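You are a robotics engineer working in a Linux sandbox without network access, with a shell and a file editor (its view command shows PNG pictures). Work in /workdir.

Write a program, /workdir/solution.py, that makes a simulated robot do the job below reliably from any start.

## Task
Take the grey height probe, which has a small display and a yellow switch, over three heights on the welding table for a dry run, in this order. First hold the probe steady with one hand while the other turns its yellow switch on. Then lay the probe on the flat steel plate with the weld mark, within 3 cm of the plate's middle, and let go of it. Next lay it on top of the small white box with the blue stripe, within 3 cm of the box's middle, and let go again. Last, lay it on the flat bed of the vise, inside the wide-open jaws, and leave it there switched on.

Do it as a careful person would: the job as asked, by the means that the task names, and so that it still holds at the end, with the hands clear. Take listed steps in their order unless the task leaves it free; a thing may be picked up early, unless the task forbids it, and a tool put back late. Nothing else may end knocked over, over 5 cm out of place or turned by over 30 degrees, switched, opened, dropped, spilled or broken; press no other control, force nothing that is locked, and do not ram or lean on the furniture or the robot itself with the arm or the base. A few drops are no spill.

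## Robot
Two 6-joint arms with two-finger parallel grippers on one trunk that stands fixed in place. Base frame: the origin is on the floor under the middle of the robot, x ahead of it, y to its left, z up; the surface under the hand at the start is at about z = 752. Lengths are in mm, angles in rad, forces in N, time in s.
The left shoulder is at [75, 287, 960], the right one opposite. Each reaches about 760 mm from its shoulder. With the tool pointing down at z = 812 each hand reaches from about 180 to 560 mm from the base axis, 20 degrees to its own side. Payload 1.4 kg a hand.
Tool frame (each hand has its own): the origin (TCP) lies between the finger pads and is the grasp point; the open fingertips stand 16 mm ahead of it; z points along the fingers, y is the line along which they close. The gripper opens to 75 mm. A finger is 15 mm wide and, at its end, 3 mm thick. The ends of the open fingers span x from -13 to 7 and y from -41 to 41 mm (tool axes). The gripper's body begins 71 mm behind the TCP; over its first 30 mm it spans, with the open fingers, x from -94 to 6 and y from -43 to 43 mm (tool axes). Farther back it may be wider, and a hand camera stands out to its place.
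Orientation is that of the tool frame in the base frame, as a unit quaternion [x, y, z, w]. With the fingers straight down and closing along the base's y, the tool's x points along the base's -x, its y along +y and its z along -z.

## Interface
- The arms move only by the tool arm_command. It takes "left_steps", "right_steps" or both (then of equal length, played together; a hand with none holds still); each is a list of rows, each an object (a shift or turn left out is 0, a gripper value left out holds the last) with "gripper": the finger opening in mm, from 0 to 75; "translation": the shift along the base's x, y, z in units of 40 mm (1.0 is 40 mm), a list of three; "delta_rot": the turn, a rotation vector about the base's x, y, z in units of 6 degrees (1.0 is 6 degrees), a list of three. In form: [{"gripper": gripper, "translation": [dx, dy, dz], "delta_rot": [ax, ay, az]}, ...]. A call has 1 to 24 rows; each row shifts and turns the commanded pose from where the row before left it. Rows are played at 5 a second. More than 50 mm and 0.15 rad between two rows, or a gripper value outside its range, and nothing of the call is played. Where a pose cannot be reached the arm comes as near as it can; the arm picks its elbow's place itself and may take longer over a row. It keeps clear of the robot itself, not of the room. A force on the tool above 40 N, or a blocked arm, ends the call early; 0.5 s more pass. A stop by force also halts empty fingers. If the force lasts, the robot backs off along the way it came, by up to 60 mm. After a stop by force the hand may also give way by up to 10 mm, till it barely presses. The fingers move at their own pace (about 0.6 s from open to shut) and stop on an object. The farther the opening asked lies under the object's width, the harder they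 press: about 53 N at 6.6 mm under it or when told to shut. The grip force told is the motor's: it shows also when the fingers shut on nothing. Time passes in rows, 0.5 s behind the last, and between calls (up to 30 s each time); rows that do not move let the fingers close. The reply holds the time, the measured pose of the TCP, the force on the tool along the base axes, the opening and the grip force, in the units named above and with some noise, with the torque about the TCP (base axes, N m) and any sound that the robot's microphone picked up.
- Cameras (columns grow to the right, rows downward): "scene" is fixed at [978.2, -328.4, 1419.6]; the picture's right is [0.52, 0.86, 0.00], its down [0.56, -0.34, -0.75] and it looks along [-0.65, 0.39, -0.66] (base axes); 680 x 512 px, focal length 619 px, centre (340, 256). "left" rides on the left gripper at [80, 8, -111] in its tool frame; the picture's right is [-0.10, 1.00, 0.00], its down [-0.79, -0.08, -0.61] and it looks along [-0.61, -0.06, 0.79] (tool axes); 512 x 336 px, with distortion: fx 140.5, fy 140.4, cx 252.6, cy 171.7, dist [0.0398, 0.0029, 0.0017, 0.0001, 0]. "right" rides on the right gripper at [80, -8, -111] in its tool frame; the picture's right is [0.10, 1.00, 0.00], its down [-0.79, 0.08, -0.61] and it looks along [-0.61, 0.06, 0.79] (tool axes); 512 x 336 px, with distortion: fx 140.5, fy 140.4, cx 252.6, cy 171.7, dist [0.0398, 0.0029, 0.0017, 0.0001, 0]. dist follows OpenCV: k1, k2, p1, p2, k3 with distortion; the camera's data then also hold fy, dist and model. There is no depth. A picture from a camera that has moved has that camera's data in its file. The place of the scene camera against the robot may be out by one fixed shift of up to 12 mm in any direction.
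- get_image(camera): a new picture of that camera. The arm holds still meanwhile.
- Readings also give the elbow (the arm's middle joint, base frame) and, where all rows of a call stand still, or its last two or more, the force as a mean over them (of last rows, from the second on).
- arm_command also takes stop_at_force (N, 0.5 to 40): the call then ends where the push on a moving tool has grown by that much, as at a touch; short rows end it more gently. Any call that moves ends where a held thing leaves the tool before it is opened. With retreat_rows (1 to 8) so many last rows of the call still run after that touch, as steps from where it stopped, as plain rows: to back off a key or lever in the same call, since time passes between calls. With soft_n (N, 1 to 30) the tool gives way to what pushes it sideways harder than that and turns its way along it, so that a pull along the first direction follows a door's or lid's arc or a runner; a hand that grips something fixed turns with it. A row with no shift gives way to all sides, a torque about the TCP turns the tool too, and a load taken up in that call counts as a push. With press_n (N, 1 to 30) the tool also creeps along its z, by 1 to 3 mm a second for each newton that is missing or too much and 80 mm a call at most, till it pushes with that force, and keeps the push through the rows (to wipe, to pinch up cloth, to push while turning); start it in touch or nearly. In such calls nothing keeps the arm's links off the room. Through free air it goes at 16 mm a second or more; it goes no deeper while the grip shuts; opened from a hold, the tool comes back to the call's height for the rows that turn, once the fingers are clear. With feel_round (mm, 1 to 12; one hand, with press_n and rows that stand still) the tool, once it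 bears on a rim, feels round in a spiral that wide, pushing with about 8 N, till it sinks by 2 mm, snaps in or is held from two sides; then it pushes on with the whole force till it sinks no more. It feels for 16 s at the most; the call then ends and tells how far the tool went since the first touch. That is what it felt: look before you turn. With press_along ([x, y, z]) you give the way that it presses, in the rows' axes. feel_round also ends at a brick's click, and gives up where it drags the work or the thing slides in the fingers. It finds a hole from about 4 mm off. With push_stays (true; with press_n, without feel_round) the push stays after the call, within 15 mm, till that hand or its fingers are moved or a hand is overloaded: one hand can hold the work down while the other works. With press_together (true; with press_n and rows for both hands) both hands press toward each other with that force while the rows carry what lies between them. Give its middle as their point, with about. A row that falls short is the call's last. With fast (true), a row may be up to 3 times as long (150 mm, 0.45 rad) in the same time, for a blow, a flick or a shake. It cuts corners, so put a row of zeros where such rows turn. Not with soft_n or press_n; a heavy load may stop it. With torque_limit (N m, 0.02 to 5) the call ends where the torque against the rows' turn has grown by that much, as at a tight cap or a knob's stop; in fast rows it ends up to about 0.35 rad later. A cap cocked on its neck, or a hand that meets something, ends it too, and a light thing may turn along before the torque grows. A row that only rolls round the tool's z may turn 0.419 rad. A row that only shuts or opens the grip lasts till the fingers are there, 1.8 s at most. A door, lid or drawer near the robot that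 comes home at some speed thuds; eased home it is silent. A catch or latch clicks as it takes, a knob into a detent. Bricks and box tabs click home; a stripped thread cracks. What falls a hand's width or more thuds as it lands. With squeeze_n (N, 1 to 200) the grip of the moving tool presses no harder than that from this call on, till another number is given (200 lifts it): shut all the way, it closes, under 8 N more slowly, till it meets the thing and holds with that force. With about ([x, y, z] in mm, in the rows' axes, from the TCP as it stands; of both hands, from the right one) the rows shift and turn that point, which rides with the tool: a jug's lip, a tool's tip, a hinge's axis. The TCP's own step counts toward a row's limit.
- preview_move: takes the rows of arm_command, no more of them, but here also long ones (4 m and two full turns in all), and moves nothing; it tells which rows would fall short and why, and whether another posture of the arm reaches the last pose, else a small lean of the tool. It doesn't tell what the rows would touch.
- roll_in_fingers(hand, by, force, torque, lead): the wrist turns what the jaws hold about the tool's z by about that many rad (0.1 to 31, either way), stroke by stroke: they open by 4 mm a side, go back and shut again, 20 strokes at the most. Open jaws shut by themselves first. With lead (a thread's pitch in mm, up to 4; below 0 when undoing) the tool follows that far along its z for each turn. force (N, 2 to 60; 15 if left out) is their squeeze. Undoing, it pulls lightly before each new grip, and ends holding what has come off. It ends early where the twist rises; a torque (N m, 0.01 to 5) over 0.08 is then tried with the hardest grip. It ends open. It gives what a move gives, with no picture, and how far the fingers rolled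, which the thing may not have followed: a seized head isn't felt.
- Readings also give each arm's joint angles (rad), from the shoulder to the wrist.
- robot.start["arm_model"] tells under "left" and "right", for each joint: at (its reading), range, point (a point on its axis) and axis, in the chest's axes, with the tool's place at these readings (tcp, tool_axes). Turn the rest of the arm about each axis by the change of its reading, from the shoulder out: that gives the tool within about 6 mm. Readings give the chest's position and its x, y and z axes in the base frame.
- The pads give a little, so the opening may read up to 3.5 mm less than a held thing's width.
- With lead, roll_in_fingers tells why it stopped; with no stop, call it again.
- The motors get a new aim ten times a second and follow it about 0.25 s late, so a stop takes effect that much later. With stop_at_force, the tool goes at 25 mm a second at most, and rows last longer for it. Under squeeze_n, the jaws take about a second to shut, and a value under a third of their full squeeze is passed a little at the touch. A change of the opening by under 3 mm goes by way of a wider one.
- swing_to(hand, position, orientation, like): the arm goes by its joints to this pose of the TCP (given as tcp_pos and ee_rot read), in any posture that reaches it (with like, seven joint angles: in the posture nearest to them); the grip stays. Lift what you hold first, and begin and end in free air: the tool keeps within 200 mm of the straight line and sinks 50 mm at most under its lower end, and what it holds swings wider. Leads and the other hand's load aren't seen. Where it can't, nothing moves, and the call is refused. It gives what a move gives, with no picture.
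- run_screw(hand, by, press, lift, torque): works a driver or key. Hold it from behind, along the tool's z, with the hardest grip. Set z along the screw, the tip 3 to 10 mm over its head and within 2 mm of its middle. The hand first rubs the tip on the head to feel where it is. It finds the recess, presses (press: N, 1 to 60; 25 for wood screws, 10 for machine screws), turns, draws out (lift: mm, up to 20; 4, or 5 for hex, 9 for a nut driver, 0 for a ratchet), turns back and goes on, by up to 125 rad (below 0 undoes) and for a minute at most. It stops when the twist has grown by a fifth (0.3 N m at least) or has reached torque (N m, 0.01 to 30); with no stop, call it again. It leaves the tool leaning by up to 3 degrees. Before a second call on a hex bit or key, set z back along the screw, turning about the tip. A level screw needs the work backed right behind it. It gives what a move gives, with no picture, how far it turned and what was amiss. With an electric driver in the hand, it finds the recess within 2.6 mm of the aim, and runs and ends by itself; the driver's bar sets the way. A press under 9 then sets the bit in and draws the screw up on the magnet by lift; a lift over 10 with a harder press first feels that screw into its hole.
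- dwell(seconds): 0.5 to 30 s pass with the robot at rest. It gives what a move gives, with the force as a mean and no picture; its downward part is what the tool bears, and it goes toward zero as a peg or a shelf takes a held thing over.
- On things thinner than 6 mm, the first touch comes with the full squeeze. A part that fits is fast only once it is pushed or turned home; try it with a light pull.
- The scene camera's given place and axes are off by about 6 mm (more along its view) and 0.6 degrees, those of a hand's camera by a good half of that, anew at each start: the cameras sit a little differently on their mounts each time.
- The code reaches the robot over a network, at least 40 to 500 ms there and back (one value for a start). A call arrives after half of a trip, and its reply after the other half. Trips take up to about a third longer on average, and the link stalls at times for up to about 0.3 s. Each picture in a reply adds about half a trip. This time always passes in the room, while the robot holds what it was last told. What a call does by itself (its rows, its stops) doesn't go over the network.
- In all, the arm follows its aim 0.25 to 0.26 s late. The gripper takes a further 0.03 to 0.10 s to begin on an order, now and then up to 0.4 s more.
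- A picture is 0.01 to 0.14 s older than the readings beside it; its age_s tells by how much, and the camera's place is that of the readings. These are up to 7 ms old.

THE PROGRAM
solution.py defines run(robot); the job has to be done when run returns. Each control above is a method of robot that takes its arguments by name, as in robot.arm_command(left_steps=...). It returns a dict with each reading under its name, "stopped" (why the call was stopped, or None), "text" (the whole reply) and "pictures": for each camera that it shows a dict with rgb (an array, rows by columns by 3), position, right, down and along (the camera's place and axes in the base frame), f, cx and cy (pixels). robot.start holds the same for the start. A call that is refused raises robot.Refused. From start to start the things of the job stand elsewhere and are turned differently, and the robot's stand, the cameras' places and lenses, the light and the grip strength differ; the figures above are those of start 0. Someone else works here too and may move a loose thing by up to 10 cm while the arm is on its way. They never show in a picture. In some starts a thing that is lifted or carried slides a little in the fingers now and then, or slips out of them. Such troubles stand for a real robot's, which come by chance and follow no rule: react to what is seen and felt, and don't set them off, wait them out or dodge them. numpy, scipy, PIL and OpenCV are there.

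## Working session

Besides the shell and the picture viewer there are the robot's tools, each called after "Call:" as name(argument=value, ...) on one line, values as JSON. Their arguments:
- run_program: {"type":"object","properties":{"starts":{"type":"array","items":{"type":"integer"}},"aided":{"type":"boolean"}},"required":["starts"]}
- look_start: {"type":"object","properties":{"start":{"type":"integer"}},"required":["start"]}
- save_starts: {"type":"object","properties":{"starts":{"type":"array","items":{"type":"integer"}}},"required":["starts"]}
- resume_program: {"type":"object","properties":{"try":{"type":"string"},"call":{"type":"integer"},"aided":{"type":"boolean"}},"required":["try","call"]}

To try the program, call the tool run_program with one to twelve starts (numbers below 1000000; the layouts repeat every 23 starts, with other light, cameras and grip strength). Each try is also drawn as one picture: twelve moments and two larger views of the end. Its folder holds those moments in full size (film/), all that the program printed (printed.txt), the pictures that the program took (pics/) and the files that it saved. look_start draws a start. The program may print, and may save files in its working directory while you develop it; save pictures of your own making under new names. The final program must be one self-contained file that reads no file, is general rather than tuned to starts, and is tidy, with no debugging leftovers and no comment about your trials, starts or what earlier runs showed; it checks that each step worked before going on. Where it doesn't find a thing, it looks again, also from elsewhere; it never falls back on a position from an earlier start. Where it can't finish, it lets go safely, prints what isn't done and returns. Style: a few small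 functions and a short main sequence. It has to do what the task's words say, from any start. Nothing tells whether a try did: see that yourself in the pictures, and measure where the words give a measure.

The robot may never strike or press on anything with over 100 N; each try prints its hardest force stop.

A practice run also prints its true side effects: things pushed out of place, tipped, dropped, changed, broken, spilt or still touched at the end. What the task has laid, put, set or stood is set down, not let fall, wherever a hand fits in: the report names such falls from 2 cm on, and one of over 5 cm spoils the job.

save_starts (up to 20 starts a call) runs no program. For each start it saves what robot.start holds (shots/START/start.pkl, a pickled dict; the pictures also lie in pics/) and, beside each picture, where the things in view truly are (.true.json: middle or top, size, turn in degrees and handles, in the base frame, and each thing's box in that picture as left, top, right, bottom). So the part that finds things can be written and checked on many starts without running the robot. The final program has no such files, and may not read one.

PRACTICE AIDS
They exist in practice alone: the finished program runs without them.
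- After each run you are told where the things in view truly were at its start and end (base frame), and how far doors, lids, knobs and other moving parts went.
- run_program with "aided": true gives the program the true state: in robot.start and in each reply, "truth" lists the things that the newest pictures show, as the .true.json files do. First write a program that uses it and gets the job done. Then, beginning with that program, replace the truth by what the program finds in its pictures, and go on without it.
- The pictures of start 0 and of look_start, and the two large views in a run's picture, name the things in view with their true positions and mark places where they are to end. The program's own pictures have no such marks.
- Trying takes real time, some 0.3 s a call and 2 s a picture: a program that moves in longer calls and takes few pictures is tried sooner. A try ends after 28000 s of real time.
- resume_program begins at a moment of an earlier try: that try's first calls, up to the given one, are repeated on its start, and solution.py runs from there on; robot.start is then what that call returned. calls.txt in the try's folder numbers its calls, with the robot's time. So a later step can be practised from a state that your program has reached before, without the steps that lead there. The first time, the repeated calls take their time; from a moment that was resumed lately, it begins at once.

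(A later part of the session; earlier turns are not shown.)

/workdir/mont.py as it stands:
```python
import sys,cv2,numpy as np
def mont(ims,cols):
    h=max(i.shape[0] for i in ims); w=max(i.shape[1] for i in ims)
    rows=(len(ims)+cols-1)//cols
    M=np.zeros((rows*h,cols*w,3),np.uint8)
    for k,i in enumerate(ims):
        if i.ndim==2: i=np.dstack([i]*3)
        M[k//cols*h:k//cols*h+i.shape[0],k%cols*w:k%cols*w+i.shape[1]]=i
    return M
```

```bash
cd /workdir; cat src/60_plan.py src/70_steps.py
```

```text
# ---------------------------------------------------------------- planning
# A spot is a pose of the probe with a cost: x, y, z of its top, yaw, cost.
# A grip is the hand's yaw against the probe's, its tilt, and how far short of the probe's middle and below its top it stands.

GRIPS = np.array([(side, tilt * DEG, back, 8) for side in (0, np.pi) for tilt, back in
                  [*itertools.product((-15, 0, 12, 24, 32, 38, 44, 50), (0, 12, 24, 36)),
                   *itertools.product((50, 53, 57, 62, 67), (42, 52, 62))]])
STEADYING_GRIP = np.array([np.pi, 40 * DEG, 46, 8])
OPEN, HOPELESS = 56.0, 100.0


def grip_stance(spot, grip):
    yaw = spot[..., 3] + grip[..., 0]
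    position = spot[..., :3] - grip[..., 2:3] * heading(yaw) - grip[..., 3:] * UP
    return np.concatenate([position, np.stack(np.broadcast_arrays(yaw, grip[..., 1]), -1)], -1)


def knob_stance(spot, angle):
    """The fingertips astride the switch's blade when that is turned by angle."""
    yaw = spot[..., 3] + np.pi / 2 - angle
    position = spot[..., :3] + KNOB_AT * heading(spot[..., 3]) - 6 * heading(yaw) + (BLADE_HEIGHT + 8) * UP
    return np.concatenate([position, np.stack(np.broadcast_arrays(yaw, 42 * DEG), -1)], -1)


def probe_points(spot):
    return carried(pose(spot[..., :3], turn(spot[..., 3:4] * UP)), lattice((-76, 76), (-20, 20), (-PROBE_HEIGHT,) * 2, step=22))


def strain(arm, stances, least=0.12):
    """A cost for stances near the joints' limits."""
    room = arm.solve(stances)[1]
    return np.where(room < least, 10 * HOPELESS, 100 * np.maximum(0.4 - room, 0) ** 2)


def stance_cost(cell, arm, stances, opening=OPEN):
    points = carried(tool_pose(stances), hand_points(opening))
    apart = (arm.unwound(stances)[..., None, :] - arm.mishaps) / [40, 40, 150, 0.3, 0.2]
    shunned = 6 * np.exp(-np.sum(apart ** 2, -1)).sum(-1)
    return np.maximum(strain(arm, stances), strain(arm, raised(stances, 50))) + cell.crowding(points, 15, ["probe"]) + shunned


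def grip_costs(cell, spots):
    """By arm, spot and grip."""
    stances = grip_stance(spots[:, None], GRIPS)
    return np.array([stance_cost(cell, arm, stances) for arm in cell.arms]) + (GRIPS[:, 1] / 0.6) ** 2 + (GRIPS[:, 2] / 20) ** 2


def switching_cost(cell, spots):
    turning = [stance_cost(cell, cell.left, knob_stance(spots, angle), 25) for angle in np.linspace(0, KNOB_TRAVEL, 3)]
    crossed = HOPELESS * (np.abs(wrap(spots[..., 3] + 97 * DEG)) > 45 * DEG)
    return stance_cost(cell, cell.right, grip_stance(spots, STEADYING_GRIP)) + np.max(turning, 0) + crossed


def spots_on(cell, place):
    """The spots that will do on a thing, on the bare table, or on the table where both hands can work the switch."""
    if place in ("table", "switch"):
        spots = np.array([(x, y, TABLE + PROBE_HEIGHT, yaw * DEG, 0) for x in range(260, 561, 20) for y in range(-160, 321, 20)
                          for yaw in (range(-135, -59, 15) if place == "switch" else range(0, 360, 45))])
        spots = spots[cell.holes[cell.cells(probe_points(spots))].all(-1)]
        spots[:, 4] = cell.crowding(probe_points(spots) + 2 * UP, 35, ["probe"])
        spots[:, 4] += switching_cost(cell, spots) if place == "switch" else np.hypot(spots[:, 0] - 400, spots[:, 1]) / 100
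        return spots[np.argsort(spots[:, 4])[:60]]
    thing = cell.things[place]
    if place == "vise":
        inward = heading(thing.yaw + np.pi / 2) * -np.sign(heading(thing.yaw + np.pi / 2)[0])
        choices = [(shift * inward, yaw, (shift / 8) ** 2) for shift in (0, 8, 16, 22, 28) for yaw in (-np.pi / 2, np.pi / 2)]
    else:
        choices = [(0, yaw, 2 * np.sin(yaw) ** 2) for yaw in np.arange(0, 360, 15) * DEG]
    spots = np.array([(*thing.pos + shift + PROBE_HEIGHT * UP, thing.yaw + yaw, cost) for shift, yaw, cost in choices])
    spots[:, 4] += cell.crowding(probe_points(spots) + 2 * UP, 25, ["probe", place])
    return spots


def putting_costs(cell, places):
    """The spots of the first place and, by arm, spot and grip, what it costs to put the probe there and go on."""
    spots = spots_on(cell, places[0])
    here = grip_costs(cell, spots)
    total = here + spots[:, 4:]
    if places[1:]:
        onward = (here + putting_costs(cell, places[1:])[1].min(1, initial=np.inf)[:, None]).min((0, 2))
        total += np.minimum(onward - onward.min(initial=np.inf), HOPELESS / 2)[:, None]
    return spots, total


def plan_move(cell, places):
    """The arm, grip and spot for taking the probe to the first place that best suit the places after it; or None."""
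    spots, costs = putting_costs(cell, places)
    total = grip_costs(cell, cell.probe()[None])[:, 0] + costs.min(1, initial=np.inf)
    hand, choice = np.unravel_index(total.argmin(), total.shape)
    if total.min() < 2 * HOPELESS:
        return cell.arms[hand], GRIPS[choice], spots[costs[hand, :, choice].argmin()]
    return None


def ways(start, end):
    """Ways from one stance to another: up, by a corner that may be drawn back, and over."""
    choices = itertools.product(range(0, 190, 15), ((0.5, 0), *itertools.product((0, 0.5, 1), (70, 140))), (True, False))
    for rise, (share, back), steep in choices:
        corners = np.array([start, start + share * (end - start), end])
        corners[1, :3] -= back * heading(corners[1, 3])
        corners[1, 2] = min(start[2], end[2]) + rise
        corners[:, 2] = np.maximum(corners[:, 2], corners[1, 2] * steep)
        yield rise / 2, corners


def route(cell, arm, goal, height):
    """The corners of the clearest low way to a goal that comes down to it from at least this height."""
    start, end = arm.unwound(np.array([arm.stance, goal]))
    load = np.zeros((0, 3))
    if arm.holds():
        load = carried(np.linalg.inv(tool_pose(grip_stance(np.zeros(5), arm.hold))), probe_points(np.zeros(5)))
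    rated = []
    for cost, corners in ways(start, raised(end, height)):
        path = np.vstack([start, *(between(a, b, 12) for a, b in itertools.pairwise([start, *corners, raised(end, 10)]))])
        points = carried(tool_pose(path), np.vstack([load, hand_points(arm.opening)]))
        crowding = cell.crowding(points, 25, ["probe"] * arm.holds())
        if arm.holds():  # a probe that slips should not fall onto anything tall
            cost += 3 * np.sum(cell.crowding(points[:, :len(load)] * [1, 1, 0] + (BED_TOP + 11) * UP, 10, ["probe"]) > 5)
        if crowding.max() < HOPELESS + crowding[[0, -1]].max():
            rated.append((cost + crowding.sum() + 0.3 * len(path), path[1:], corners))
    best = (np.inf, None)
    for cost, path, corners in sorted(rated, key=lambda way: way[0]):
        if cost < best[0]:
            strains = strain(arm, path, 0.02) / 10
            if strains.max() < HOPELESS and cost + strains.sum() < best[0]:
                best = cost + strains.sum(), corners
    if best[1] is None:
        raise Trouble("no clear way was found")
    return best[1]


# ---------------------------------------------------------------- steps

# Stances of the left hand, mirrored for the right: out of the way, and looking the table over.
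PARKED = (290, 380, 950, 0.3, 0.2)
VIEWS = ((410, 160, 945, -0.2, 0.4), (560, 120, 930, -0.3, 0.55), (420, 130, 930, -1.4, 0.7),
         (330, 200, 930, -1.2, -0.2), (420, 230, 930, 0.8, 0.1))


def travel(cell, arm, goal, height=0.0):
    """Go to a stance at least this high above a goal."""
    corners = route(cell, arm, goal, height)
    arm.lag = np.zeros(6)
    if not arm.follow(np.vstack([between(a, b) for a, b in itertools.pairwise([arm.stance, *corners])])):
        raise Trouble("the hand was stopped on its way or lost its load")


def go_to(cell, arm, left_stance):
    side = np.sign(arm.base[1])
    stance = np.array(left_stance) * [1, side, 1, side, 1]
    if arm.stance[2] < JAW_TOP + 80:
        travel(cell, arm, stance)
    elif not np.allclose(arm.stance, stance, atol=20) and not arm.follow(between(arm.stance, stance)):
        raise Trouble("the hand was stopped on its way")


def tour(cell, views):
    """For each view, the pictures of both hands and one of the fixed camera with the hands out of its way."""
    pictures = []
    for arm in cell.arms:
        for view in views:
            go_to(cell, arm, view)
            pictures.append(cell.look(arm))
        go_to(cell, arm, PARKED)
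    scene = cell.overview()
    return [[scene, *pictures[k::len(views)]] for k in range(len(views))]


def find_things(cell):
    """Look the table over from all views, which also shows the errors of both arms."""
    cell.overview()
    groups = tour(cell, VIEWS)
    for kind in (*PLACES, "probe"):
        if not any(cell.locate(kind, cameras) for cameras in groups):
            raise Trouble(f"the {kind} was not found")
    cell.find_guard(list(dict.fromkeys(itertools.chain(*groups))))


def take_stock(cell):
    """Clear the hands and see where the loose things lie now, from further views as long as the probe is missing."""
    clear_hands(cell)
    for view in VIEWS:
        cameras = tour(cell, [view])[0]
        cell.keep_track(cameras)
        if cell.locate("probe", cameras, cell.probe(), 45) or cell.locate("probe", cameras):
            return
    raise Trouble("the probe was not found")


def check_probe(cell, arm):
    """Insist that the probe shows where it was, unless such a miss has already proved to be a false alarm."""
    probe, cameras = cell.things["probe"], [cell.overview(), cell.look(arm)]
    glimpse = best_match(cameras, "probe", probe.pos, 5, probe.yaw + np.array([-3, 0, 3]) * DEG, 0.5)
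    if glimpse.score < 0.4 and np.linalg.norm(probe.pos - cell.missed) > 6:
        cell.missed = probe.pos
        raise Trouble("the probe is not where it was")


def take_hold(cell, arm, grip):
    """Come down over the probe and shut the fingers on it."""
    arm.grip(OPEN)
    travel(cell, arm, grip_stance(cell.probe(), grip), 60)
    check_probe(cell, arm)
    if not arm.glide(grip_stance(cell.probe(), grip)):
        raise Trouble("the fingers did not get round the probe")
    arm.grip(0)
    if abs(arm.opening - PROBE_WIDTH + 1) > 4:
        raise Trouble("the grip missed the probe")
    miss = arm.miss()[:3]
    arm.hold = grip + [0, 0, miss @ heading(arm.stance[3]), miss[2]]


def let_go(arm, opening=OPEN):
    """Open the fingers and raise them, as far as the arm reaches."""
    arm.grip(opening)
    arm.hold = None
    above = raised(arm.stance, [50, 35, 20, 0])
    arm.glide(above[np.argmax(strain(arm, above, 0.02) < HOPELESS)], within=5)


def set_down(cell, arm, spot, lowest=-9):
    """Sink in short steps till something bears the probe, ease off and let go."""
    stance = grip_stance(spot, arm.hold)
    arm.glide(raised(stance, 28), within=3)
    heights, lifts = [np.inf, np.inf], [0.0]
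    for aim in range(24, lowest - 40, -4):
        if heights[-1] < lowest or not (arm.holds() and arm.follow(raised(stance, aim)[None])):
            break
        heights.append(arm.true_pose()[2, 3] - stance[2])
        lifts.append(arm.lift)
        # The joints' friction also holds the hand up, so an early stop has to push back harder.
        if heights[-3] - heights[-1] < 3 and np.mean(lifts[-2:]) > (3 if heights[-1] < 8 else 6):
            arm.follow(raised(stance, aim + 6)[None])
            cell.things["probe"] = Thing(spot[:3], spot[3], 0)
            return let_go(arm)
    raise Trouble("the probe could not be set down")


def look_ahead(cell, arm, place, stance):
    """Stop beside a loose place, where the load does not hide it, and see where it lies now."""
    aside = np.r_[85 * heading(stance[3] + np.pi / 2), 0, 0]
    stops = np.array([raised(stance + side * aside, height) for side in (1, -1) for height in (25, 60, 95)])
    costs = stance_cost(cell, arm, stops) + stops[:, 2] / 5 + np.hypot(*(stops - arm.stance)[:, :2].T) / 20
    for stop in stops[np.argsort(costs)[:3]]:
        travel(cell, arm, stop, 10)
        if place in cell.keep_track([cell.overview(), cell.look(arm)]):
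            return
    raise Trouble(f"the {place} is out of sight")


def bring_over(cell, arm, place, spot):
    """Take the probe to above its spot, which goes along with a loose place that is moved; gives the spot."""
    if place not in LOOSE:
        travel(cell, arm, grip_stance(spot, arm.hold), 35)
        cell.look(arm)
        return spot
    look_ahead(cell, arm, place, grip_stance(spot, arm.hold))
    for _ in range(3):
        spot = np.r_[cell.things[place].pos[:2], spot[2:]]
        travel(cell, arm, grip_stance(spot, arm.hold), 35)
        cell.keep_track([cell.overview(), cell.look(arm)])
        if np.hypot(*(cell.things[place].pos[:2] - spot[:2])) < 1:
            return spot
    raise Trouble(f"the {place} does not stay in place")


def carry(cell, place, arm, grip, spot):
    """Pick the probe up, lay it on a spot and see where it lies."""
    take_hold(cell, arm, grip)
    if not arm.glide(raised(arm.stance, 35), step=20, within=6):
        raise Trouble("the probe could not be lifted or slipped out")
    set_down(cell, arm, bring_over(cell, arm, place, spot))
    take_stock(cell)


def move_probe(cell, places):
    """Take the probe to the first place, by way of the bare table if no grip suits both ends."""
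    for stops in (places, ["table", *places], places):
        plan = plan_move(cell, stops)
        if plan:
            carry(cell, stops[0], *plan)
            if stops is places:
                return
    raise Trouble(f"no hand can take the probe to the {places[0]}")


def pinch_switch(cell, arm):
    """Shut the fingertips on the switch's blade; gives the probe's spot, at the height that the hand found to fit."""
    arm.grip(25)
    travel(cell, arm, knob_stance(cell.probe(), 0), 35)
    check_probe(cell, arm)
    spot = cell.probe()
    arm.glide(knob_stance(spot, 0), step=8)
    cell.look(arm)
    for _ in range(3):
        if not arm.glide(knob_stance(spot, 0), within=1.5):
            break
        arm.grip(0)
        if 2 < arm.opening < 10:
            return spot
        spot[2] += 4 if arm.opening > 2 else -4  # caught on the round foot, or shut above the blade
        arm.grip(25)
    raise Trouble("the fingers did not get hold of the switch")


def switch_on(cell):
    """Lay the probe where both hands reach it; the right one holds it while the left turns the switch."""
    if cell.support(cell.probe()) > TABLE or switching_cost(cell, cell.probe()) > 4:
        move_probe(cell, ["switch", *PLACES])
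    take_hold(cell, cell.right, STEADYING_GRIP)
    spot = pinch_switch(cell, cell.left)
    cell.left.sounds.clear()
    cell.left.follow(knob_stance(spot, np.linspace(0, KNOB_TRAVEL + 4 * DEG, 13)[1:]))
    take_stock(cell)
    if not shows_reading(cell.overview(), cell.things["probe"]) and not any("click" in sound for sound in cell.left.sounds):
        raise Trouble("the switch did not take")


def lay_on(cell, place):
    move_probe(cell, PLACES[PLACES.index(place):])
    off = cell.things["probe"].pos - cell.things[place].pos
    if np.hypot(*off[:2]) > (38 if place == "vise" else 23) or abs(off[2] - PROBE_HEIGHT) > 7:
        raise Trouble(f"the probe does not lie in the middle of the {place}")


def clear_hands(cell):
    """Put the probe back if a hand has it, and take both hands out of the way."""
    for arm in cell.arms:
        if arm.holds() and np.linalg.norm((arm.stance - grip_stance(cell.probe(), arm.hold))[:3] / [25, 25, 8]) > 1:
            travel(cell, arm, grip_stance(cell.probe(), arm.hold), 35)
            set_down(cell, arm, cell.probe(), lowest=-60)
        elif arm.stance[2] < JAW_TOP or arm.holds():
            let_go(arm, OPEN if arm.opening > 30 else 25)
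        arm.hold = None
        go_to(cell, arm, PARKED)


def persist(cell, step, *arguments):
    """Do a step; after a mishap clear the hands, look again and start it anew. False if it cannot be done."""
    for attempt in range(6):
        try:
            if attempt and "probe" in cell.things:
                take_stock(cell)
            step(cell, *arguments)
            return True
        except (Trouble, cell.robot.Refused) as trouble:
            reason = trouble
            for arm in cell.arms:
                arm.mishaps = np.vstack([arm.mishaps, arm.stance])
    print(f"Gave up: {reason}.")
    return False


def run(robot):
    cell = Cell(robot)
    steps = [("find the things", find_things), ("switch the probe on", switch_on)]
    steps += [(f"lay the probe on the {place}", lay_on, place) for place in PLACES]
    while steps and persist(cell, *steps[0][1:]):
        steps.pop(0)
    persist(cell, clear_hands)
    if steps:
        print("Not done: " + ", ".join(step[0] for step in steps) + ".")
```

```bash
cd /workdir; cat dev.py ds.py tr.py pv.py ed.py; ls runs | tail -20; cat runs/018_start50/trace.txt | cut -c1-200 | head -150
```

```text
# ================================================================ development trace
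import pickle, time, traceback, functools
np.set_printoptions(precision=1, suppress=True, linewidth=220)
_LOG, _CALLS, _DEPTH, _CAMS = [], [], [0], []
def _say(*a): _LOG.append('  ' * _DEPTH[0] + ' '.join(str(x) for x in a))
def _fmt(x):
    if isinstance(x, Arm): return x.side
    if isinstance(x, Thing): return f'{x.pos} {x.yaw/DEG:.0f}d s={x.score:.2f}'
    if isinstance(x, np.ndarray):
        if x.shape == (5,): return str(x / [1, 1, 1, DEG, DEG])
        if x.shape == (4,): return str(x[:3] / [DEG, DEG, 1])
        return '' if x.size != 15 else ''.join(str(r / [1, 1, 1, DEG, DEG]) for r in x)
    if isinstance(x, (Cell, Camera)) or isinstance(x, list) and x and isinstance(x[0], Camera): return ''
    return str(x)
def _trace(f, after=None):
    @functools.wraps(f)
    def g(*a, **k):
        if after is None: _say(f'#{len(_CALLS)}', f.__name__, *[_fmt(x) for x in a])
        _DEPTH[0] += 1
        try: r = f(*a, **k)
        except Trouble as t: _say('TROUBLE', t); raise
        finally: _DEPTH[0] -= 1
        if after: _say(f'#{len(_CALLS)}', f.__name__, after(r, *a))
        return r
    return g
for _n in ('find_things', 'take_stock', 'travel', 'take_hold', 'set_down', 'move_probe', 'switch_on', 'carry', 'pinch_switch', 'lay_on', 'clear_hands', 'let_go'):
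    if _n in globals(): globals()[_n] = _trace(globals()[_n])
route = _trace(route, lambda r, *a: _fmt(r))
best_match = (lambda f: lambda c, k, p, reach, yaws, step: (lambda r: (_say(f'#{len(_CALLS)} glimpse', _fmt(r)) if len(yaws) == 3 and reach == 5 else 0, r)[1])(f(c, k, p, reach, yaws, step)))(best_match)
shows_reading = _trace(shows_reading, lambda r, *a: r)
Arm.glide = _trace(Arm.glide, lambda r, s, *a: f'{s.side} {_fmt(s.stance)} {r} miss {s.miss()[:3]} {s.miss()[3:]/DEG}')
Arm.grip = _trace(Arm.grip, lambda r, s, *a: f'{s.side} {a} -> {s.opening}')
Arm.learn = _trace(Arm.learn, lambda r, s, m, n: f'{s.side} {r} {m[:3]} {m[3:]/DEG} mount {s.error[9:12]}')
def _located(r, s, k, cams, *a):
    _CAMS.append((len(_CALLS), k, {a: tuple(b) for a, b in s.things.items()}, [dict(c.__dict__, rgb=c.number, marks=cv2.imencode('.png', c.marks)[1]) for c in cams]))
    return f'{k} ({a[1] if a else ""}) {r} ' + (_fmt(s.things[k]) if r else '') + _truth(k, s)
Cell.locate = _trace(Cell.locate, _located)
_picture = Cell.picture
def _numbered(s, name):
    c = _picture(s, name); c.number = (len(_CALLS), name); return c
Cell.picture = _numbered
_TRUE = {}
def _truth(k, s):
    t = _TRUE.get({'probe': 'laser height probe', 'plate': 'weld test plate', 'box': 'nozzle box', 'vise': 'vise bed', 'guard': 'clear spatter guard'}[k])
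    if not t: return ''
    return f" TRUE {np.array(t.get('centre', t.get('top'))) + np.r_[wrap(s.corner - [23, 20], 50), 0]} {t['yaw']} tilt {t.get('tilt')} sw {_TRUE.get('probe switch', {}).get('now')}"
class _Robot:
    def __init__(s, r): s.r, s.start, s.Refused = r, r.start, r.Refused
    def __getattr__(s, n):
        def call(**k):
            r = getattr(s.r, n)(**k)
            _CALLS.append((n, k, {a: b for a, b in r.items() if a != 'pictures'}))
            for t in r.get('truth') or []: _TRUE[t['name']] = t
            extra = [l for l in r['text'].split('\n') if l and (l.split(':')[0] not in r or l.split(':')[0] in ('stopped', 'sound')) and 'joints allow' not in l and l != 'taken']
            extra += [f'{a}: {r[a]}' for a in ('stopped', 'heard') if r.get(a)]
            if extra: _say(f'#{len(_CALLS)} t={r.get("time")} !!', extra)
            return r
        return call
_run = run
def run(robot):
    t = time.process_time()
    try: _run(_Robot(robot))
    except Exception: _say(traceback.format_exc()); print('EXC', traceback.format_exc().splitlines()[-1])
    _say('cpu', time.process_time() - t)
    open('trace.txt', 'w').write('\n'.join(_LOG) + '\n'); pickle.dump((_CALLS, _CAMS), open('calls.pkl', 'wb'))
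"""datasets: calibrated cameras with truth"""
import sys,time,glob,pickle,os
from lib import load,truth
exec(''.join(open(f).read() for f in sorted(glob.glob('/workdir/src/[0-9]*.py'))))
np.set_printoptions(precision=2,suppress=True,linewidth=200)
NM={'probe':'laser height probe','plate':'weld test plate','box':'nozzle box','vise':'vise bed','guard':'clear spatter guard'}
def things_of(T,corner):
    out={}
    for k,n in NM.items():
        if n not in T: continue
        t=T[n]; p=np.array(t.get('centre',t.get('top')),float)+np.r_[wrap(corner-[23,20],50),0]; y=t['yaw']*DEG
        if k=='vise': p=p+[0,-13.5,0]; y+=np.pi
        if k=='guard': p=p-17*heading(y+np.pi/2)
        p[2]=p[2]+15 if k=='probe' else KINDS[k].tops[0]; out[k]=Thing(p,y,t.get('tilt') or 0)
    return out
def mark_holes(c,corner):
    spots=spot_holes(c,*((WORK_AREA,600) if c.name=='scene' else (c.pos+[100,0,0],400)))
    for h in spots[np.hypot(*wrap(spots[:,:2]-corner,PITCH).T)<3.5]: c.mark(h+lattice((-4,4),(-4,4),(0,0)),HOLE)
def run_cases(d):
    """yields (call, kind, believed things, true things, cameras, reply)"""
    from pv import pics
    P,C,L=pics(d); T={}; Ts=[]
    for c in C:
        for t in c[2].get('truth') or []: T[t['name']]=t
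        Ts.append(dict(T))
    cam=Camera(dict(rgb=cv2.imread(P[1])[...,::-1],**__import__('json').load(open(P[1][:-3]+'json'))))
    corner=-fit_grid(cam,spot_holes(cam,WORK_AREA,600),cam.pos,0,2*DEG,24)[0][:2]
    for call,kind,things,cams in L:
        cs=[]
        for c in cams:
            o=Camera.__new__(Camera); o.__dict__.update(c); o.rgb=np.ascontiguousarray(cv2.imread(P[c['rgb'][0]])[...,::-1]); o.name=c['rgb'][1]
            o.marks=cv2.imdecode(c['marks'],0) if 'marks' in c else np.unpackbits(c['clear'])[:o.rgb.shape[0]*o.rgb.shape[1]].reshape(o.rgb.shape[:2]); cs.append(o)
            if 'clear' in c: mark_holes(o,corner)
        yield call,kind,{a:Thing(*b) for a,b in things.items()},things_of({**Ts[-1],**Ts[call-1]},corner),cs,C[call-1][2]
def start_case(s):
    f=f'/workdir/tmp/cal{s}.pkl'; st=load(s); cams=[Camera(st['pictures'][n]) for n in('scene','left','right')]; corner=np.array([23,20.])
    if not os.path.exists(f):
        fits=[fit_grid(cams[0],spot_holes(cams[0],WORK_AREA,600),cams[0].pos,corner,2*DEG,24)]
        for c,h in zip(cams[1:],('left','right')):
            tip=np.array(st[h+'_tcp_pos']); fits.append(fit_grid(c,spot_holes(c,tip,350),tip,corner,9*DEG,15))
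        pickle.dump(fits,open(f,'wb'))
    fits=pickle.load(open(f,'rb')); out=[]; T={}
    for k in range(s%23,100,23): T={**truth(k),**T}
    for c,h,fit in zip(cams,('scene','left','right'),fits):
        if fit is None or h!='scene' and np.abs(fit[0][:3]).max()>22: continue
        if h!='scene':
            tip=pose(np.array(st[h+'_tcp_pos']),Rotation.from_quat(st[h+'_ee_rot']).as_matrix())
            for side in (1,-1): c.mark(carried(tip,np.vstack([finger_points(75),finger_points(63)])*[1,side,1]),HIDDEN)
        c.move(fit[0],c.pos if h=='scene' else np.array(st[h+'_tcp_pos'])); c.name=h; out.append(c); mark_holes(c,corner)
    return things_of(T,corner),out
"""compact trace: tr.py run starts... [-v]"""
import sys,re,glob
import numpy as np
r=sys.argv[1]
for d in sorted(glob.glob(f'/workdir/runs/{r}_start*')):
    if sys.argv[2:] and d.split('start')[1] not in sys.argv[2:]: continue
    out=[]
    for l in open(d+'/trace.txt'):
        s=l.strip(); n=s.split()[0] if s else ''
        if ' locate ' in s:
            m=re.search(r'locate (\w+) \((.*?),?\) (\w+) (?:\[(.*?)\] (-?\d+)d s=([\d.]+))?(?: TRUE \[(.*?)\] ([-\d.]+) tilt (\S+) sw (\S+))?',s)
            k,reach,ok,p,y,sc,tp,ty,tilt,sw=m.groups()
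            if ok!='True': out.append(f'{n} NOT {k}({reach})'); continue
            if not tp: continue
            e=np.array(p.split(),float)-np.array(tp.split(),float); dy=(float(y)-float(ty)+90)%180-90
            if k=='vise': e[1]+=13.5
            lim=22 if k=='guard' else 5 if k=='probe' else 8
            if np.hypot(*e[:2])>lim or abs(dy)>6 or float(sc)<0.65 and k!='guard' or k=='probe' and (abs(e[2]-15)>3 or tilt not in('0',)): out.append(f'{n} {k}({reach}) err{e.round(0)} {dy:.0f}d s{sc} tilt{tilt}')
        elif 'TROUBLE' in s:
            if not out or out[-1]!=s.replace('TROUBLE the ','!'): out.append(s.replace('TROUBLE the ','!'))
        elif 'left the tool' in s: out.append(n+' SLIP')
        elif 'heard: click' in s: out.append('click')
        elif '!!' in s or 'learn' in s and 'False' in s or 'glide' in s and 'False' in s or 'Error' in s or 'shows_reading False' in s: out.append(s[:110])
        elif 'take_hold' in s: out.append(n+re.sub(r'\s+',' ',s.split('take_hold')[1]).replace('.','').replace(' left [','L').replace(' right [','R').replace(']',''))
        elif 'lay_on' in s or 'switch_on' in s: out.append(s.split()[-1].upper())
    print(d.split('/')[-1],'; '.join(out))
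"""pv.py run_start call... : montage of the pictures taken at those calls"""
import sys,glob,pickle,cv2,numpy as np
from mont import mont
def pics(d):
    C,L=pickle.load(open(f'/workdir/runs/{d}/calls.pkl','rb'))
    fs=sorted(f for f in glob.glob(f'/workdir/runs/{d}/pics/*.png') if not f.split('/')[-1].startswith('000_'))
    fs.sort(key=lambda f:int(f.split('/')[-1].split('_')[0]))
    idx=[i+1 for i,c in enumerate(C) if c[0]=='get_image']
    assert len(idx)==len(fs),(len(idx),len(fs))
    return dict(zip(idx,fs)),C,L
if __name__=='__main__':
    ims=[]
    for a in sys.argv[1:]:
        if 'start' in a: P=pics(a)[0]
        else:
            im=cv2.imread(P[int(a)]); ims.append(im if im.shape[1]<600 else cv2.resize(im,(512,386),interpolation=cv2.INTER_AREA))
    cv2.imwrite('/workdir/tmp/m.png',mont(ims,3 if len(ims)!=4 else 2))
def sub(f,a,b):
    f='/workdir/'+f; s=open(f).read(); assert a in s,(f,a); open(f,'w').write(s.replace(a,b))
def cut(f,a,b,new):
    f='/workdir/'+f; s=open(f).read(); i=s.index(a); j=s.index(b,i) if b else len(s); open(f,'w').write(s[:i]+new+s[j:])
016_start37
016_start41
016_start42
016_start43
016_start44
016_start45
017_start35
017_start37
017_start38
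017_start44
017_start45
017_start46
018_start47
018_start48
018_start50
018_start51
018_start52
018_start53
018_start55
018_start57
#0 find_things 
  #3 learn left True [10.7 -6.7 -2.8] [ 4.7 -1.6 -5.4] mount [-1.1 -2.3  0.9]
  #5 learn left True [ 0.1 -3.6  0.7] [0.7 0.2 0.4] mount [-1.7 -2.8  1.3]
  #7 learn left True [ 0.4 -5.3 -1.6] [ 0.4 -0.7  0.3] mount [-1.7 -0.3  2.1]
  #9 learn left True [ 0.9  3.3 -1.9] [-0.3 -1.   0.2] mount [-0.8  0.7  2.6]
  #11 learn left True [-0.7 -0.4 -0.7] [-0.2  0.3 -0.2] mount [-0.2  1.1  2.9]
  #14 learn right True [  3.1 -14.7  -2.3] [-3.9  3.1 -0.2] mount [-1.7 -0.5 -0.8]
  #16 learn right True [-2.1  3.8 -2. ] [-0.1  0.3 -0.3] mount [-2.6 -0.3 -2.7]
  #18 learn right True [ 5.7 -3.3 -2.2] [ 0.2 -0.4 -0.3] mount [ 2.6 -1.5 -5.2]
  #20 learn right True [ 2.6 -3.7 -3.8] [ 0.5 -1.4 -0.1] mount [ 2.7 -3.6 -6.2]
  #22 learn right True [ 0.6  0.3 -1.6] [0.3 0.5 0.1] mount [ 3.2 -3.7 -6.1]
  #24 locate plate () True [325.   -6.1 764. ] 87d s=1.29 TRUE [325.   -6.3 758. ] 87.0 tilt 0 sw -0.0
  #24 locate box () True [ 383.1 -189.3  802. ] -152d s=1.54 TRUE [ 384.  -190.3  777. ] -153.0 tilt 0 sw -0.0
  #24 locate vise () True [555.5 -60.5 802. ] 91d s=0.84 TRUE [557.  -47.3 802. ] -90.0 tilt None sw -0.0
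  #24 locate probe () True [622.  129.5 782. ] 0d s=1.15 TRUE [623.  128.7 767. ] 0.0 tilt 0 sw -0.0
  #24 locate guard (160) True [ 466.  -273.2  822. ] -96d s=1.48 TRUE [ 484.  -275.3  787. ] -96.0 tilt 0 sw -0.0
#24 switch_on 
  #24 move_probe  ['switch', 'plate', 'box', 'vise']
    #24 carry  switch left [ 0. 50.  0.] [440.   80.  782.  -90.  751.7]
      #24 take_hold  left [ 0. 50.  0.]
        #25 grip left (56.0,) -> 56.1
        #25 travel  left [622.  129.5 774.    0.   50. ] 60
          #25 route [290.  380.  950.   17.2  11.5][552.  129.5 834.    0.   50. ][622.  129.5 834.    0.   50. ]
        #29 learn left True [ 1.2 -1.8  1. ] [0.2 0.6 0.3] mount [-0.4  0.7  3.1]
        #29 glimpse [623.6 128.1 782. ] 3d s=0.81
        #34 glide left [622.  129.5 774.    0.   50. ] True miss [ 0.1 -0.3 -0.6] [0.2 0.  0.1]
        #35 grip left (0,) -> 39.7
      #38 glide left [622.  129.5 809.    0.   50. ] True miss [ 1.5 -0.6  0.7] [-0.1 -0.2 -0.2]
      #38 travel  left [440.   80.  774.6 -90.   50. ] 35
        #38 route [622.  129.5 809.    0.   50. ][481.5 154.2 809.  -45.   50. ][440.   80.  809.6 -90.   50. ]
      #41 learn left True [-0.9  1.2  1.5] [ 0.  -0.2  0.8] mount [-0.4  0.4  2.5]
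      #41 set_down  left [440.   80.  782.  -90.  751.7]
        #42 glide left [440.   80.  802.6 -90.   50. ] True miss [1.6 0.4 0.2] [-0.  -0.4  0. ]
        #45 t=122.4 !! ['stopped: stopped in row 1 (left hand): the held thing left the tool; the commanded pose is now the measured one']
        TROUBLE the probe could not be set down
      TROUBLE the probe could not be set down
    TROUBLE the probe could not be set down
  TROUBLE the probe could not be set down
#45 take_stock 
  #45 clear_hands 
    #45 let_go left 25
      #46 grip left (25,) -> 25.0
      #50 glide left [445.1  77.2 848.2 -90.1  51. ] True miss [-0.7  1.  -3.3] [ 0.4  0.5 -0.1]
    #50 travel  left [290.  380.  950.   17.2  11.5]
      #50 route [445.1  77.2 848.2 -90.1  51. ][445.2 147.2 848.2 -90.1  51. ][290.  380.  950.   17.2  11.5]
  #54 learn left True [-0.7  2.7 -1. ] [-0.1 -0.3  0.2] mount [-0.4  0.6  2.7]
  #57 learn right True [ 0.4 -1.6  0.4] [-0.1  0.3 -0.3] mount [ 3.2 -3.8 -6.3]
  #59 locate plate (130) True [325.   -6.1 764. ] 87d s=1.28 TRUE [325.   -6.3 758. ] 87.0 tilt 0 sw 0.0
  #59 locate box (130) True [ 382.9 -188.9  802. ] -152d s=1.48 TRUE [ 384.  -190.3  777. ] -153.0 tilt 0 sw 0.0
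  #59 locate probe (45) False  TRUE [441.   79.7 767. ] -89.0 tilt 0 sw 0.0
  #59 locate probe () True [440.  81. 782.] -89d s=1.30 TRUE [441.   79.7 767. ] -89.0 tilt 0 sw 0.0
#59 switch_on 
  #59 move_probe  ['switch', 'plate', 'box', 'vise']
    #59 carry  switch left [0. 0. 0.] [ 420.   260.   782.  -105.   751.7]
      #59 take_hold  left [0. 0. 0.]
        #60 grip left (56.0,) -> 56.0
        #60 travel  left [440.  81. 774. -89.   0.] 60
          #60 route [290.  380.  950.   17.2  11.5][438.8 151.  834.  -89.    0. ][440.  81. 834. -89.   0.]
        #64 learn left True [-1.6  0.4 -1.3] [-0.  -0.5  0. ] mount [-0.2  0.4  3.3]
        #64 glimpse [440.5  80.5 782. ] -89d s=1.21
        #69 glide left [440.  81. 774. -89.   0.] True miss [-0.4 -1.  -1. ] [-0.1 -0.  -0.1]
        #70 grip left (0,) -> 39.4
      #72 glide left [440.  81. 809. -89.   0.] True miss [ 3.  -2.4  1.2] [-0.5 -0.9  0. ]
      #72 travel  left [ 420.1  260.5  774.  -105.     0. ] 35
        #72 route [440.  81. 809. -89.   0.][430.1 170.7 809.  -97.    0. ][ 420.1  260.5  809.  -105.     0. ]
      #74 learn left True [-2.1 -1.9 -0.7] [-0.2 -0.5 -0.1] mount [-0.7  0.5  2.9]
      #74 set_down  left [ 420.   260.   782.  -105.   751.7]
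        #75 glide left [ 420.1  260.5  802.  -105.     0. ] True miss [ 1.   0.  -0.3] [ 0.3 -0.2 -0.1]
        #86 let_go left
          #87 grip left (56.0,) -> 55.6
          #91 glide left [ 420.1  260.5  818.  -105.     0. ] True miss [ 0.7 -1.4  1.4] [-0.2 -0.1 -0.1]
      #91 take_stock 
        #91 clear_hands 
          #91 let_go left 56.0
            #92 grip left (56.0,) -> 55.6
            #96 glide left [ 420.1  260.5  868.  -105.     0. ] True miss [ 0.4 -0.6 -0.1] [ 0.1  0.  -0.1]
          #96 travel  left [290.  380.  950.   17.2  11.5]
            #96 route [ 420.1  260.5  868.  -105.     0. ][355.1 320.2 868.  -43.9   5.7][290.  380.  950.   17.2  11.5]
        #99 learn left True [ 1.5  1.3 -0.4] [0.  0.3 0.2] mount [-0.9  0.6  2.7]
        #102 learn right True [ 0.3 -2.3  0. ] [ 0.1  0.1 -0.1] mount [ 3.2 -3.9 -6.3]
        #104 locate plate (130) True [327.1  -5.3 764. ] 84d s=1.29 TRUE [325.   -6.3 758. ] 87.0 tilt 0 sw 0.0
        #104 locate box (130) True [ 382.9 -188.9  802. ] -152d s=1.48 TRUE [ 384.  -190.3  777. ] -153.0 tilt 0 sw 0.0
        #104 locate probe (45) True [425.7 262.9 782. ] -106d s=1.33 TRUE [426.  261.7 767. ] -106.0 tilt 0 sw 0.0
  #104 take_hold  right [180.  40.  46.]
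    #105 grip right (56.0,) -> 55.9
    #105 travel  right [412.6 218.8 774.   73.5  40. ] 60
      #105 route [ 290.  -380.   950.   -17.2   11.5][392.7 151.7 834.   73.5  40. ][412.6 218.8 834.   73.5  40. ]
    #110 learn right True [-1.  -3.1  0.2] [ 0.  -0.2 -0.4] mount [ 3.2 -3.4 -7.4]
    #110 glimpse [426.1 262.8 782. ] -106d s=1.09
    #115 glide right [412.6 218.8 774.   73.5  40. ] True miss [0.5 0.1 0.4] [-0.3  0.2 -0.5]
    #116 grip right (0,) -> 40.0
  #116 pinch_switch  left
    #117 grip left (25,) -> 24.9
    #117 travel  left [435.7 317.8 808.  -16.5  42. ] 35
      #117 route [290.  380.  950.   17.2  11.5][368.6 337.7 843.  -16.5  42. ][435.7 317.8 843.  -16.5  42. ]
    #120 learn left True [0.9 0.1 0.8] [0.  0.2 0.3] mount [-0.9  0.6  2.9]
    #120 glimpse [423.7 263.5 782. ] -106d s=0.89
    #125 glide left [435.7 317.8 808.  -16.5  42. ] True miss [0.1 0.2 0.5] [-0.  -0.2 -0.1]
    #126 learn left True [ 1.4 -1.9 -0.4] [-0.1 -0.  -0. ] mount [-0.9  0.5  3. ]
    #129 glide left [435.7 317.8 808.  -16.5  42. ] True miss [ 0.2 -0.8  0.7] [ 0.2 -0.1  0.1]
    #130 grip left (0,) -> 5.2
  #131 t=309.9 !! ['heard: click']
  #131 take_stock 
    #131 clear_hands 
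      #131 let_go left 25
        #132 grip left (25,) -> 24.9
        #136 glide left [440.4 322.  858.  -80.5  42. ] True miss [-0.8  0.6 -0.7] [ 0.   0.4 -0.1]
      #136 travel  left [290.  380.  950.   17.2  11.5]
        #136 route [440.4 322.  858.  -80.5  42. ][365.2 351.  858.  -31.7  26.7][290.  380.  950.   17.2  11.5]
      #138 let_go right 56.0
        #139 grip right (56.0,) -> 55.5
        #144 glide right [412.6 218.8 824.   73.5  40. ] True miss [ 0.8 -0.7 -4.2] [-0.1  0.   0. ]
      #144 travel  right [ 290.  -380.   950.   -17.2   11.5]
        #144 route [412.6 218.8 824.   73.5  40. ][392.7 151.7 824.   73.5  40. ][ 290.  -380.   950.   -17.2   11.5]
    #149 learn left True [ 1.   1.5 -0.2] [0.  0.2 0. ] mount [-1.   0.5  3. ]
    #152 learn right True [0.3 0.2 0.3] [ 0.   0.1 -0.1] mount [ 3.2 -3.4 -7.5]
    #154 locate plate (130) True [326.1  -4.7 764. ] -96d s=1.33 TRUE [325.   -6.3 758. ] 87.0 tilt 0 sw 60.0
    #154 locate box (130) True [ 385.3 -188.1  802. ] -152d s=1.49 TRUE [ 384.  -190.3  777. ] -153.0 tilt 0 sw 60.0
    #154 locate probe (45) True [424.2 264.9 782. ] -108d s=1.28 TRUE [425.  263.7 767. ] -107.0 tilt 0 sw 60.0
  #155 shows_reading True
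#155 lay_on  plate
  #155 move_probe  ['plate', 'box', 'vise']
    #155 carry  plate left [180.   0.   0.] [325.   -6.1 794.   87.  110.9]
      #155 take_hold  left [180.   0.   0.]
        #156 grip left (56.0,) -> 56.1
        #156 travel  left [424.2 264.9 774.   72.5   0. ] 60
          #156 route [290.  380.  950.   17.2  11.5][307.5 273.1 834.   44.8   5.7][424.2 264.9 834.   72.5   0. ]
        #160 learn left True [ 1.1 -0.6 -0.4] [-0.2  0.2 -0.3] mount [-0.8  0.5  3. ]
        #160 glimpse [424.2 264.9 782. ] -108d s=1.14
        #165 glide left [424.2 264.9 774.   72.5   0. ] True miss [ 0.8 -0.2  0.4] [ 0. -0. -0.]
        #166 grip left (0,) -> 39.4
      #168 glide left [424.2 264.9 809.   72.5   0. ] True miss [-2.9 -0.4 -2.4] [-0.3  0.8 -0. ]
      #168 travel  left [409.9 -10.1 810.7 267.    0. ] 10
        #168 route [424.2 264.9 809.   72.5   0. ][348.2 139.9 809.  -10.3   0. ][409.9 -10.1 820.7 -93.    0. ]
      #172 learn left True [0.5 3.  1.6] [-1.5  0.6 -0. ] mount [-0.5  0.4  3.3]
      #172 locate plate (130) True [323.5  -7.1 764. ] 88d s=0.88 TRUE [325.   -6.3 758. ] 87.0 tilt 0 sw 60.0
      #172 locate box (130) True [ 383.3 -188.6  802. ] -152d s=0.85 TRUE [ 384.  -190.3  777. ] -153.0 tilt 0 sw 60.0
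      #172 travel  left [325.   -5.7 785.7 267.    0. ] 35
        #172 route [409.9 -10.1 820.7 -93.    0. ][367.5  -7.9 820.7 -93.    0. ][325.   -5.7 820.7 -93.    0. ]
      #175 learn left True [-1.   2.2 -0.4] [-0.1  0.2 -0.4] mount [-0.5  0.3  3.4]
      #175 locate plate (130) False  TRUE [325.   -6.3 758. ] 87.0 tilt 0 sw 60.0
      #175 locate box (130) True [ 383.6 -189.1  802. ] -153d s=0.85 TRUE [ 384.  -190.3  777. ] -153.0 tilt 0 sw 60.0
      #175 set_down  left [325.   -6.1 794.   87.  110.9]
        #176 glide left [325.   -5.7 813.7 -93.    0. ] True miss [ 0.9 -0.  -0.2] [-0.1 -0.3 -0. ]
        #187 let_go left
          #188 grip left (56.0,) -> 55.7
          #192 glide left [325.   -5.7 829.7 -93.    0. ] True miss [ 0.   0.3 -0.1] [-0.1  0.   0.2]
      #192 take_stock 
        #192 clear_hands 
          #192 let_go left 56.0
```

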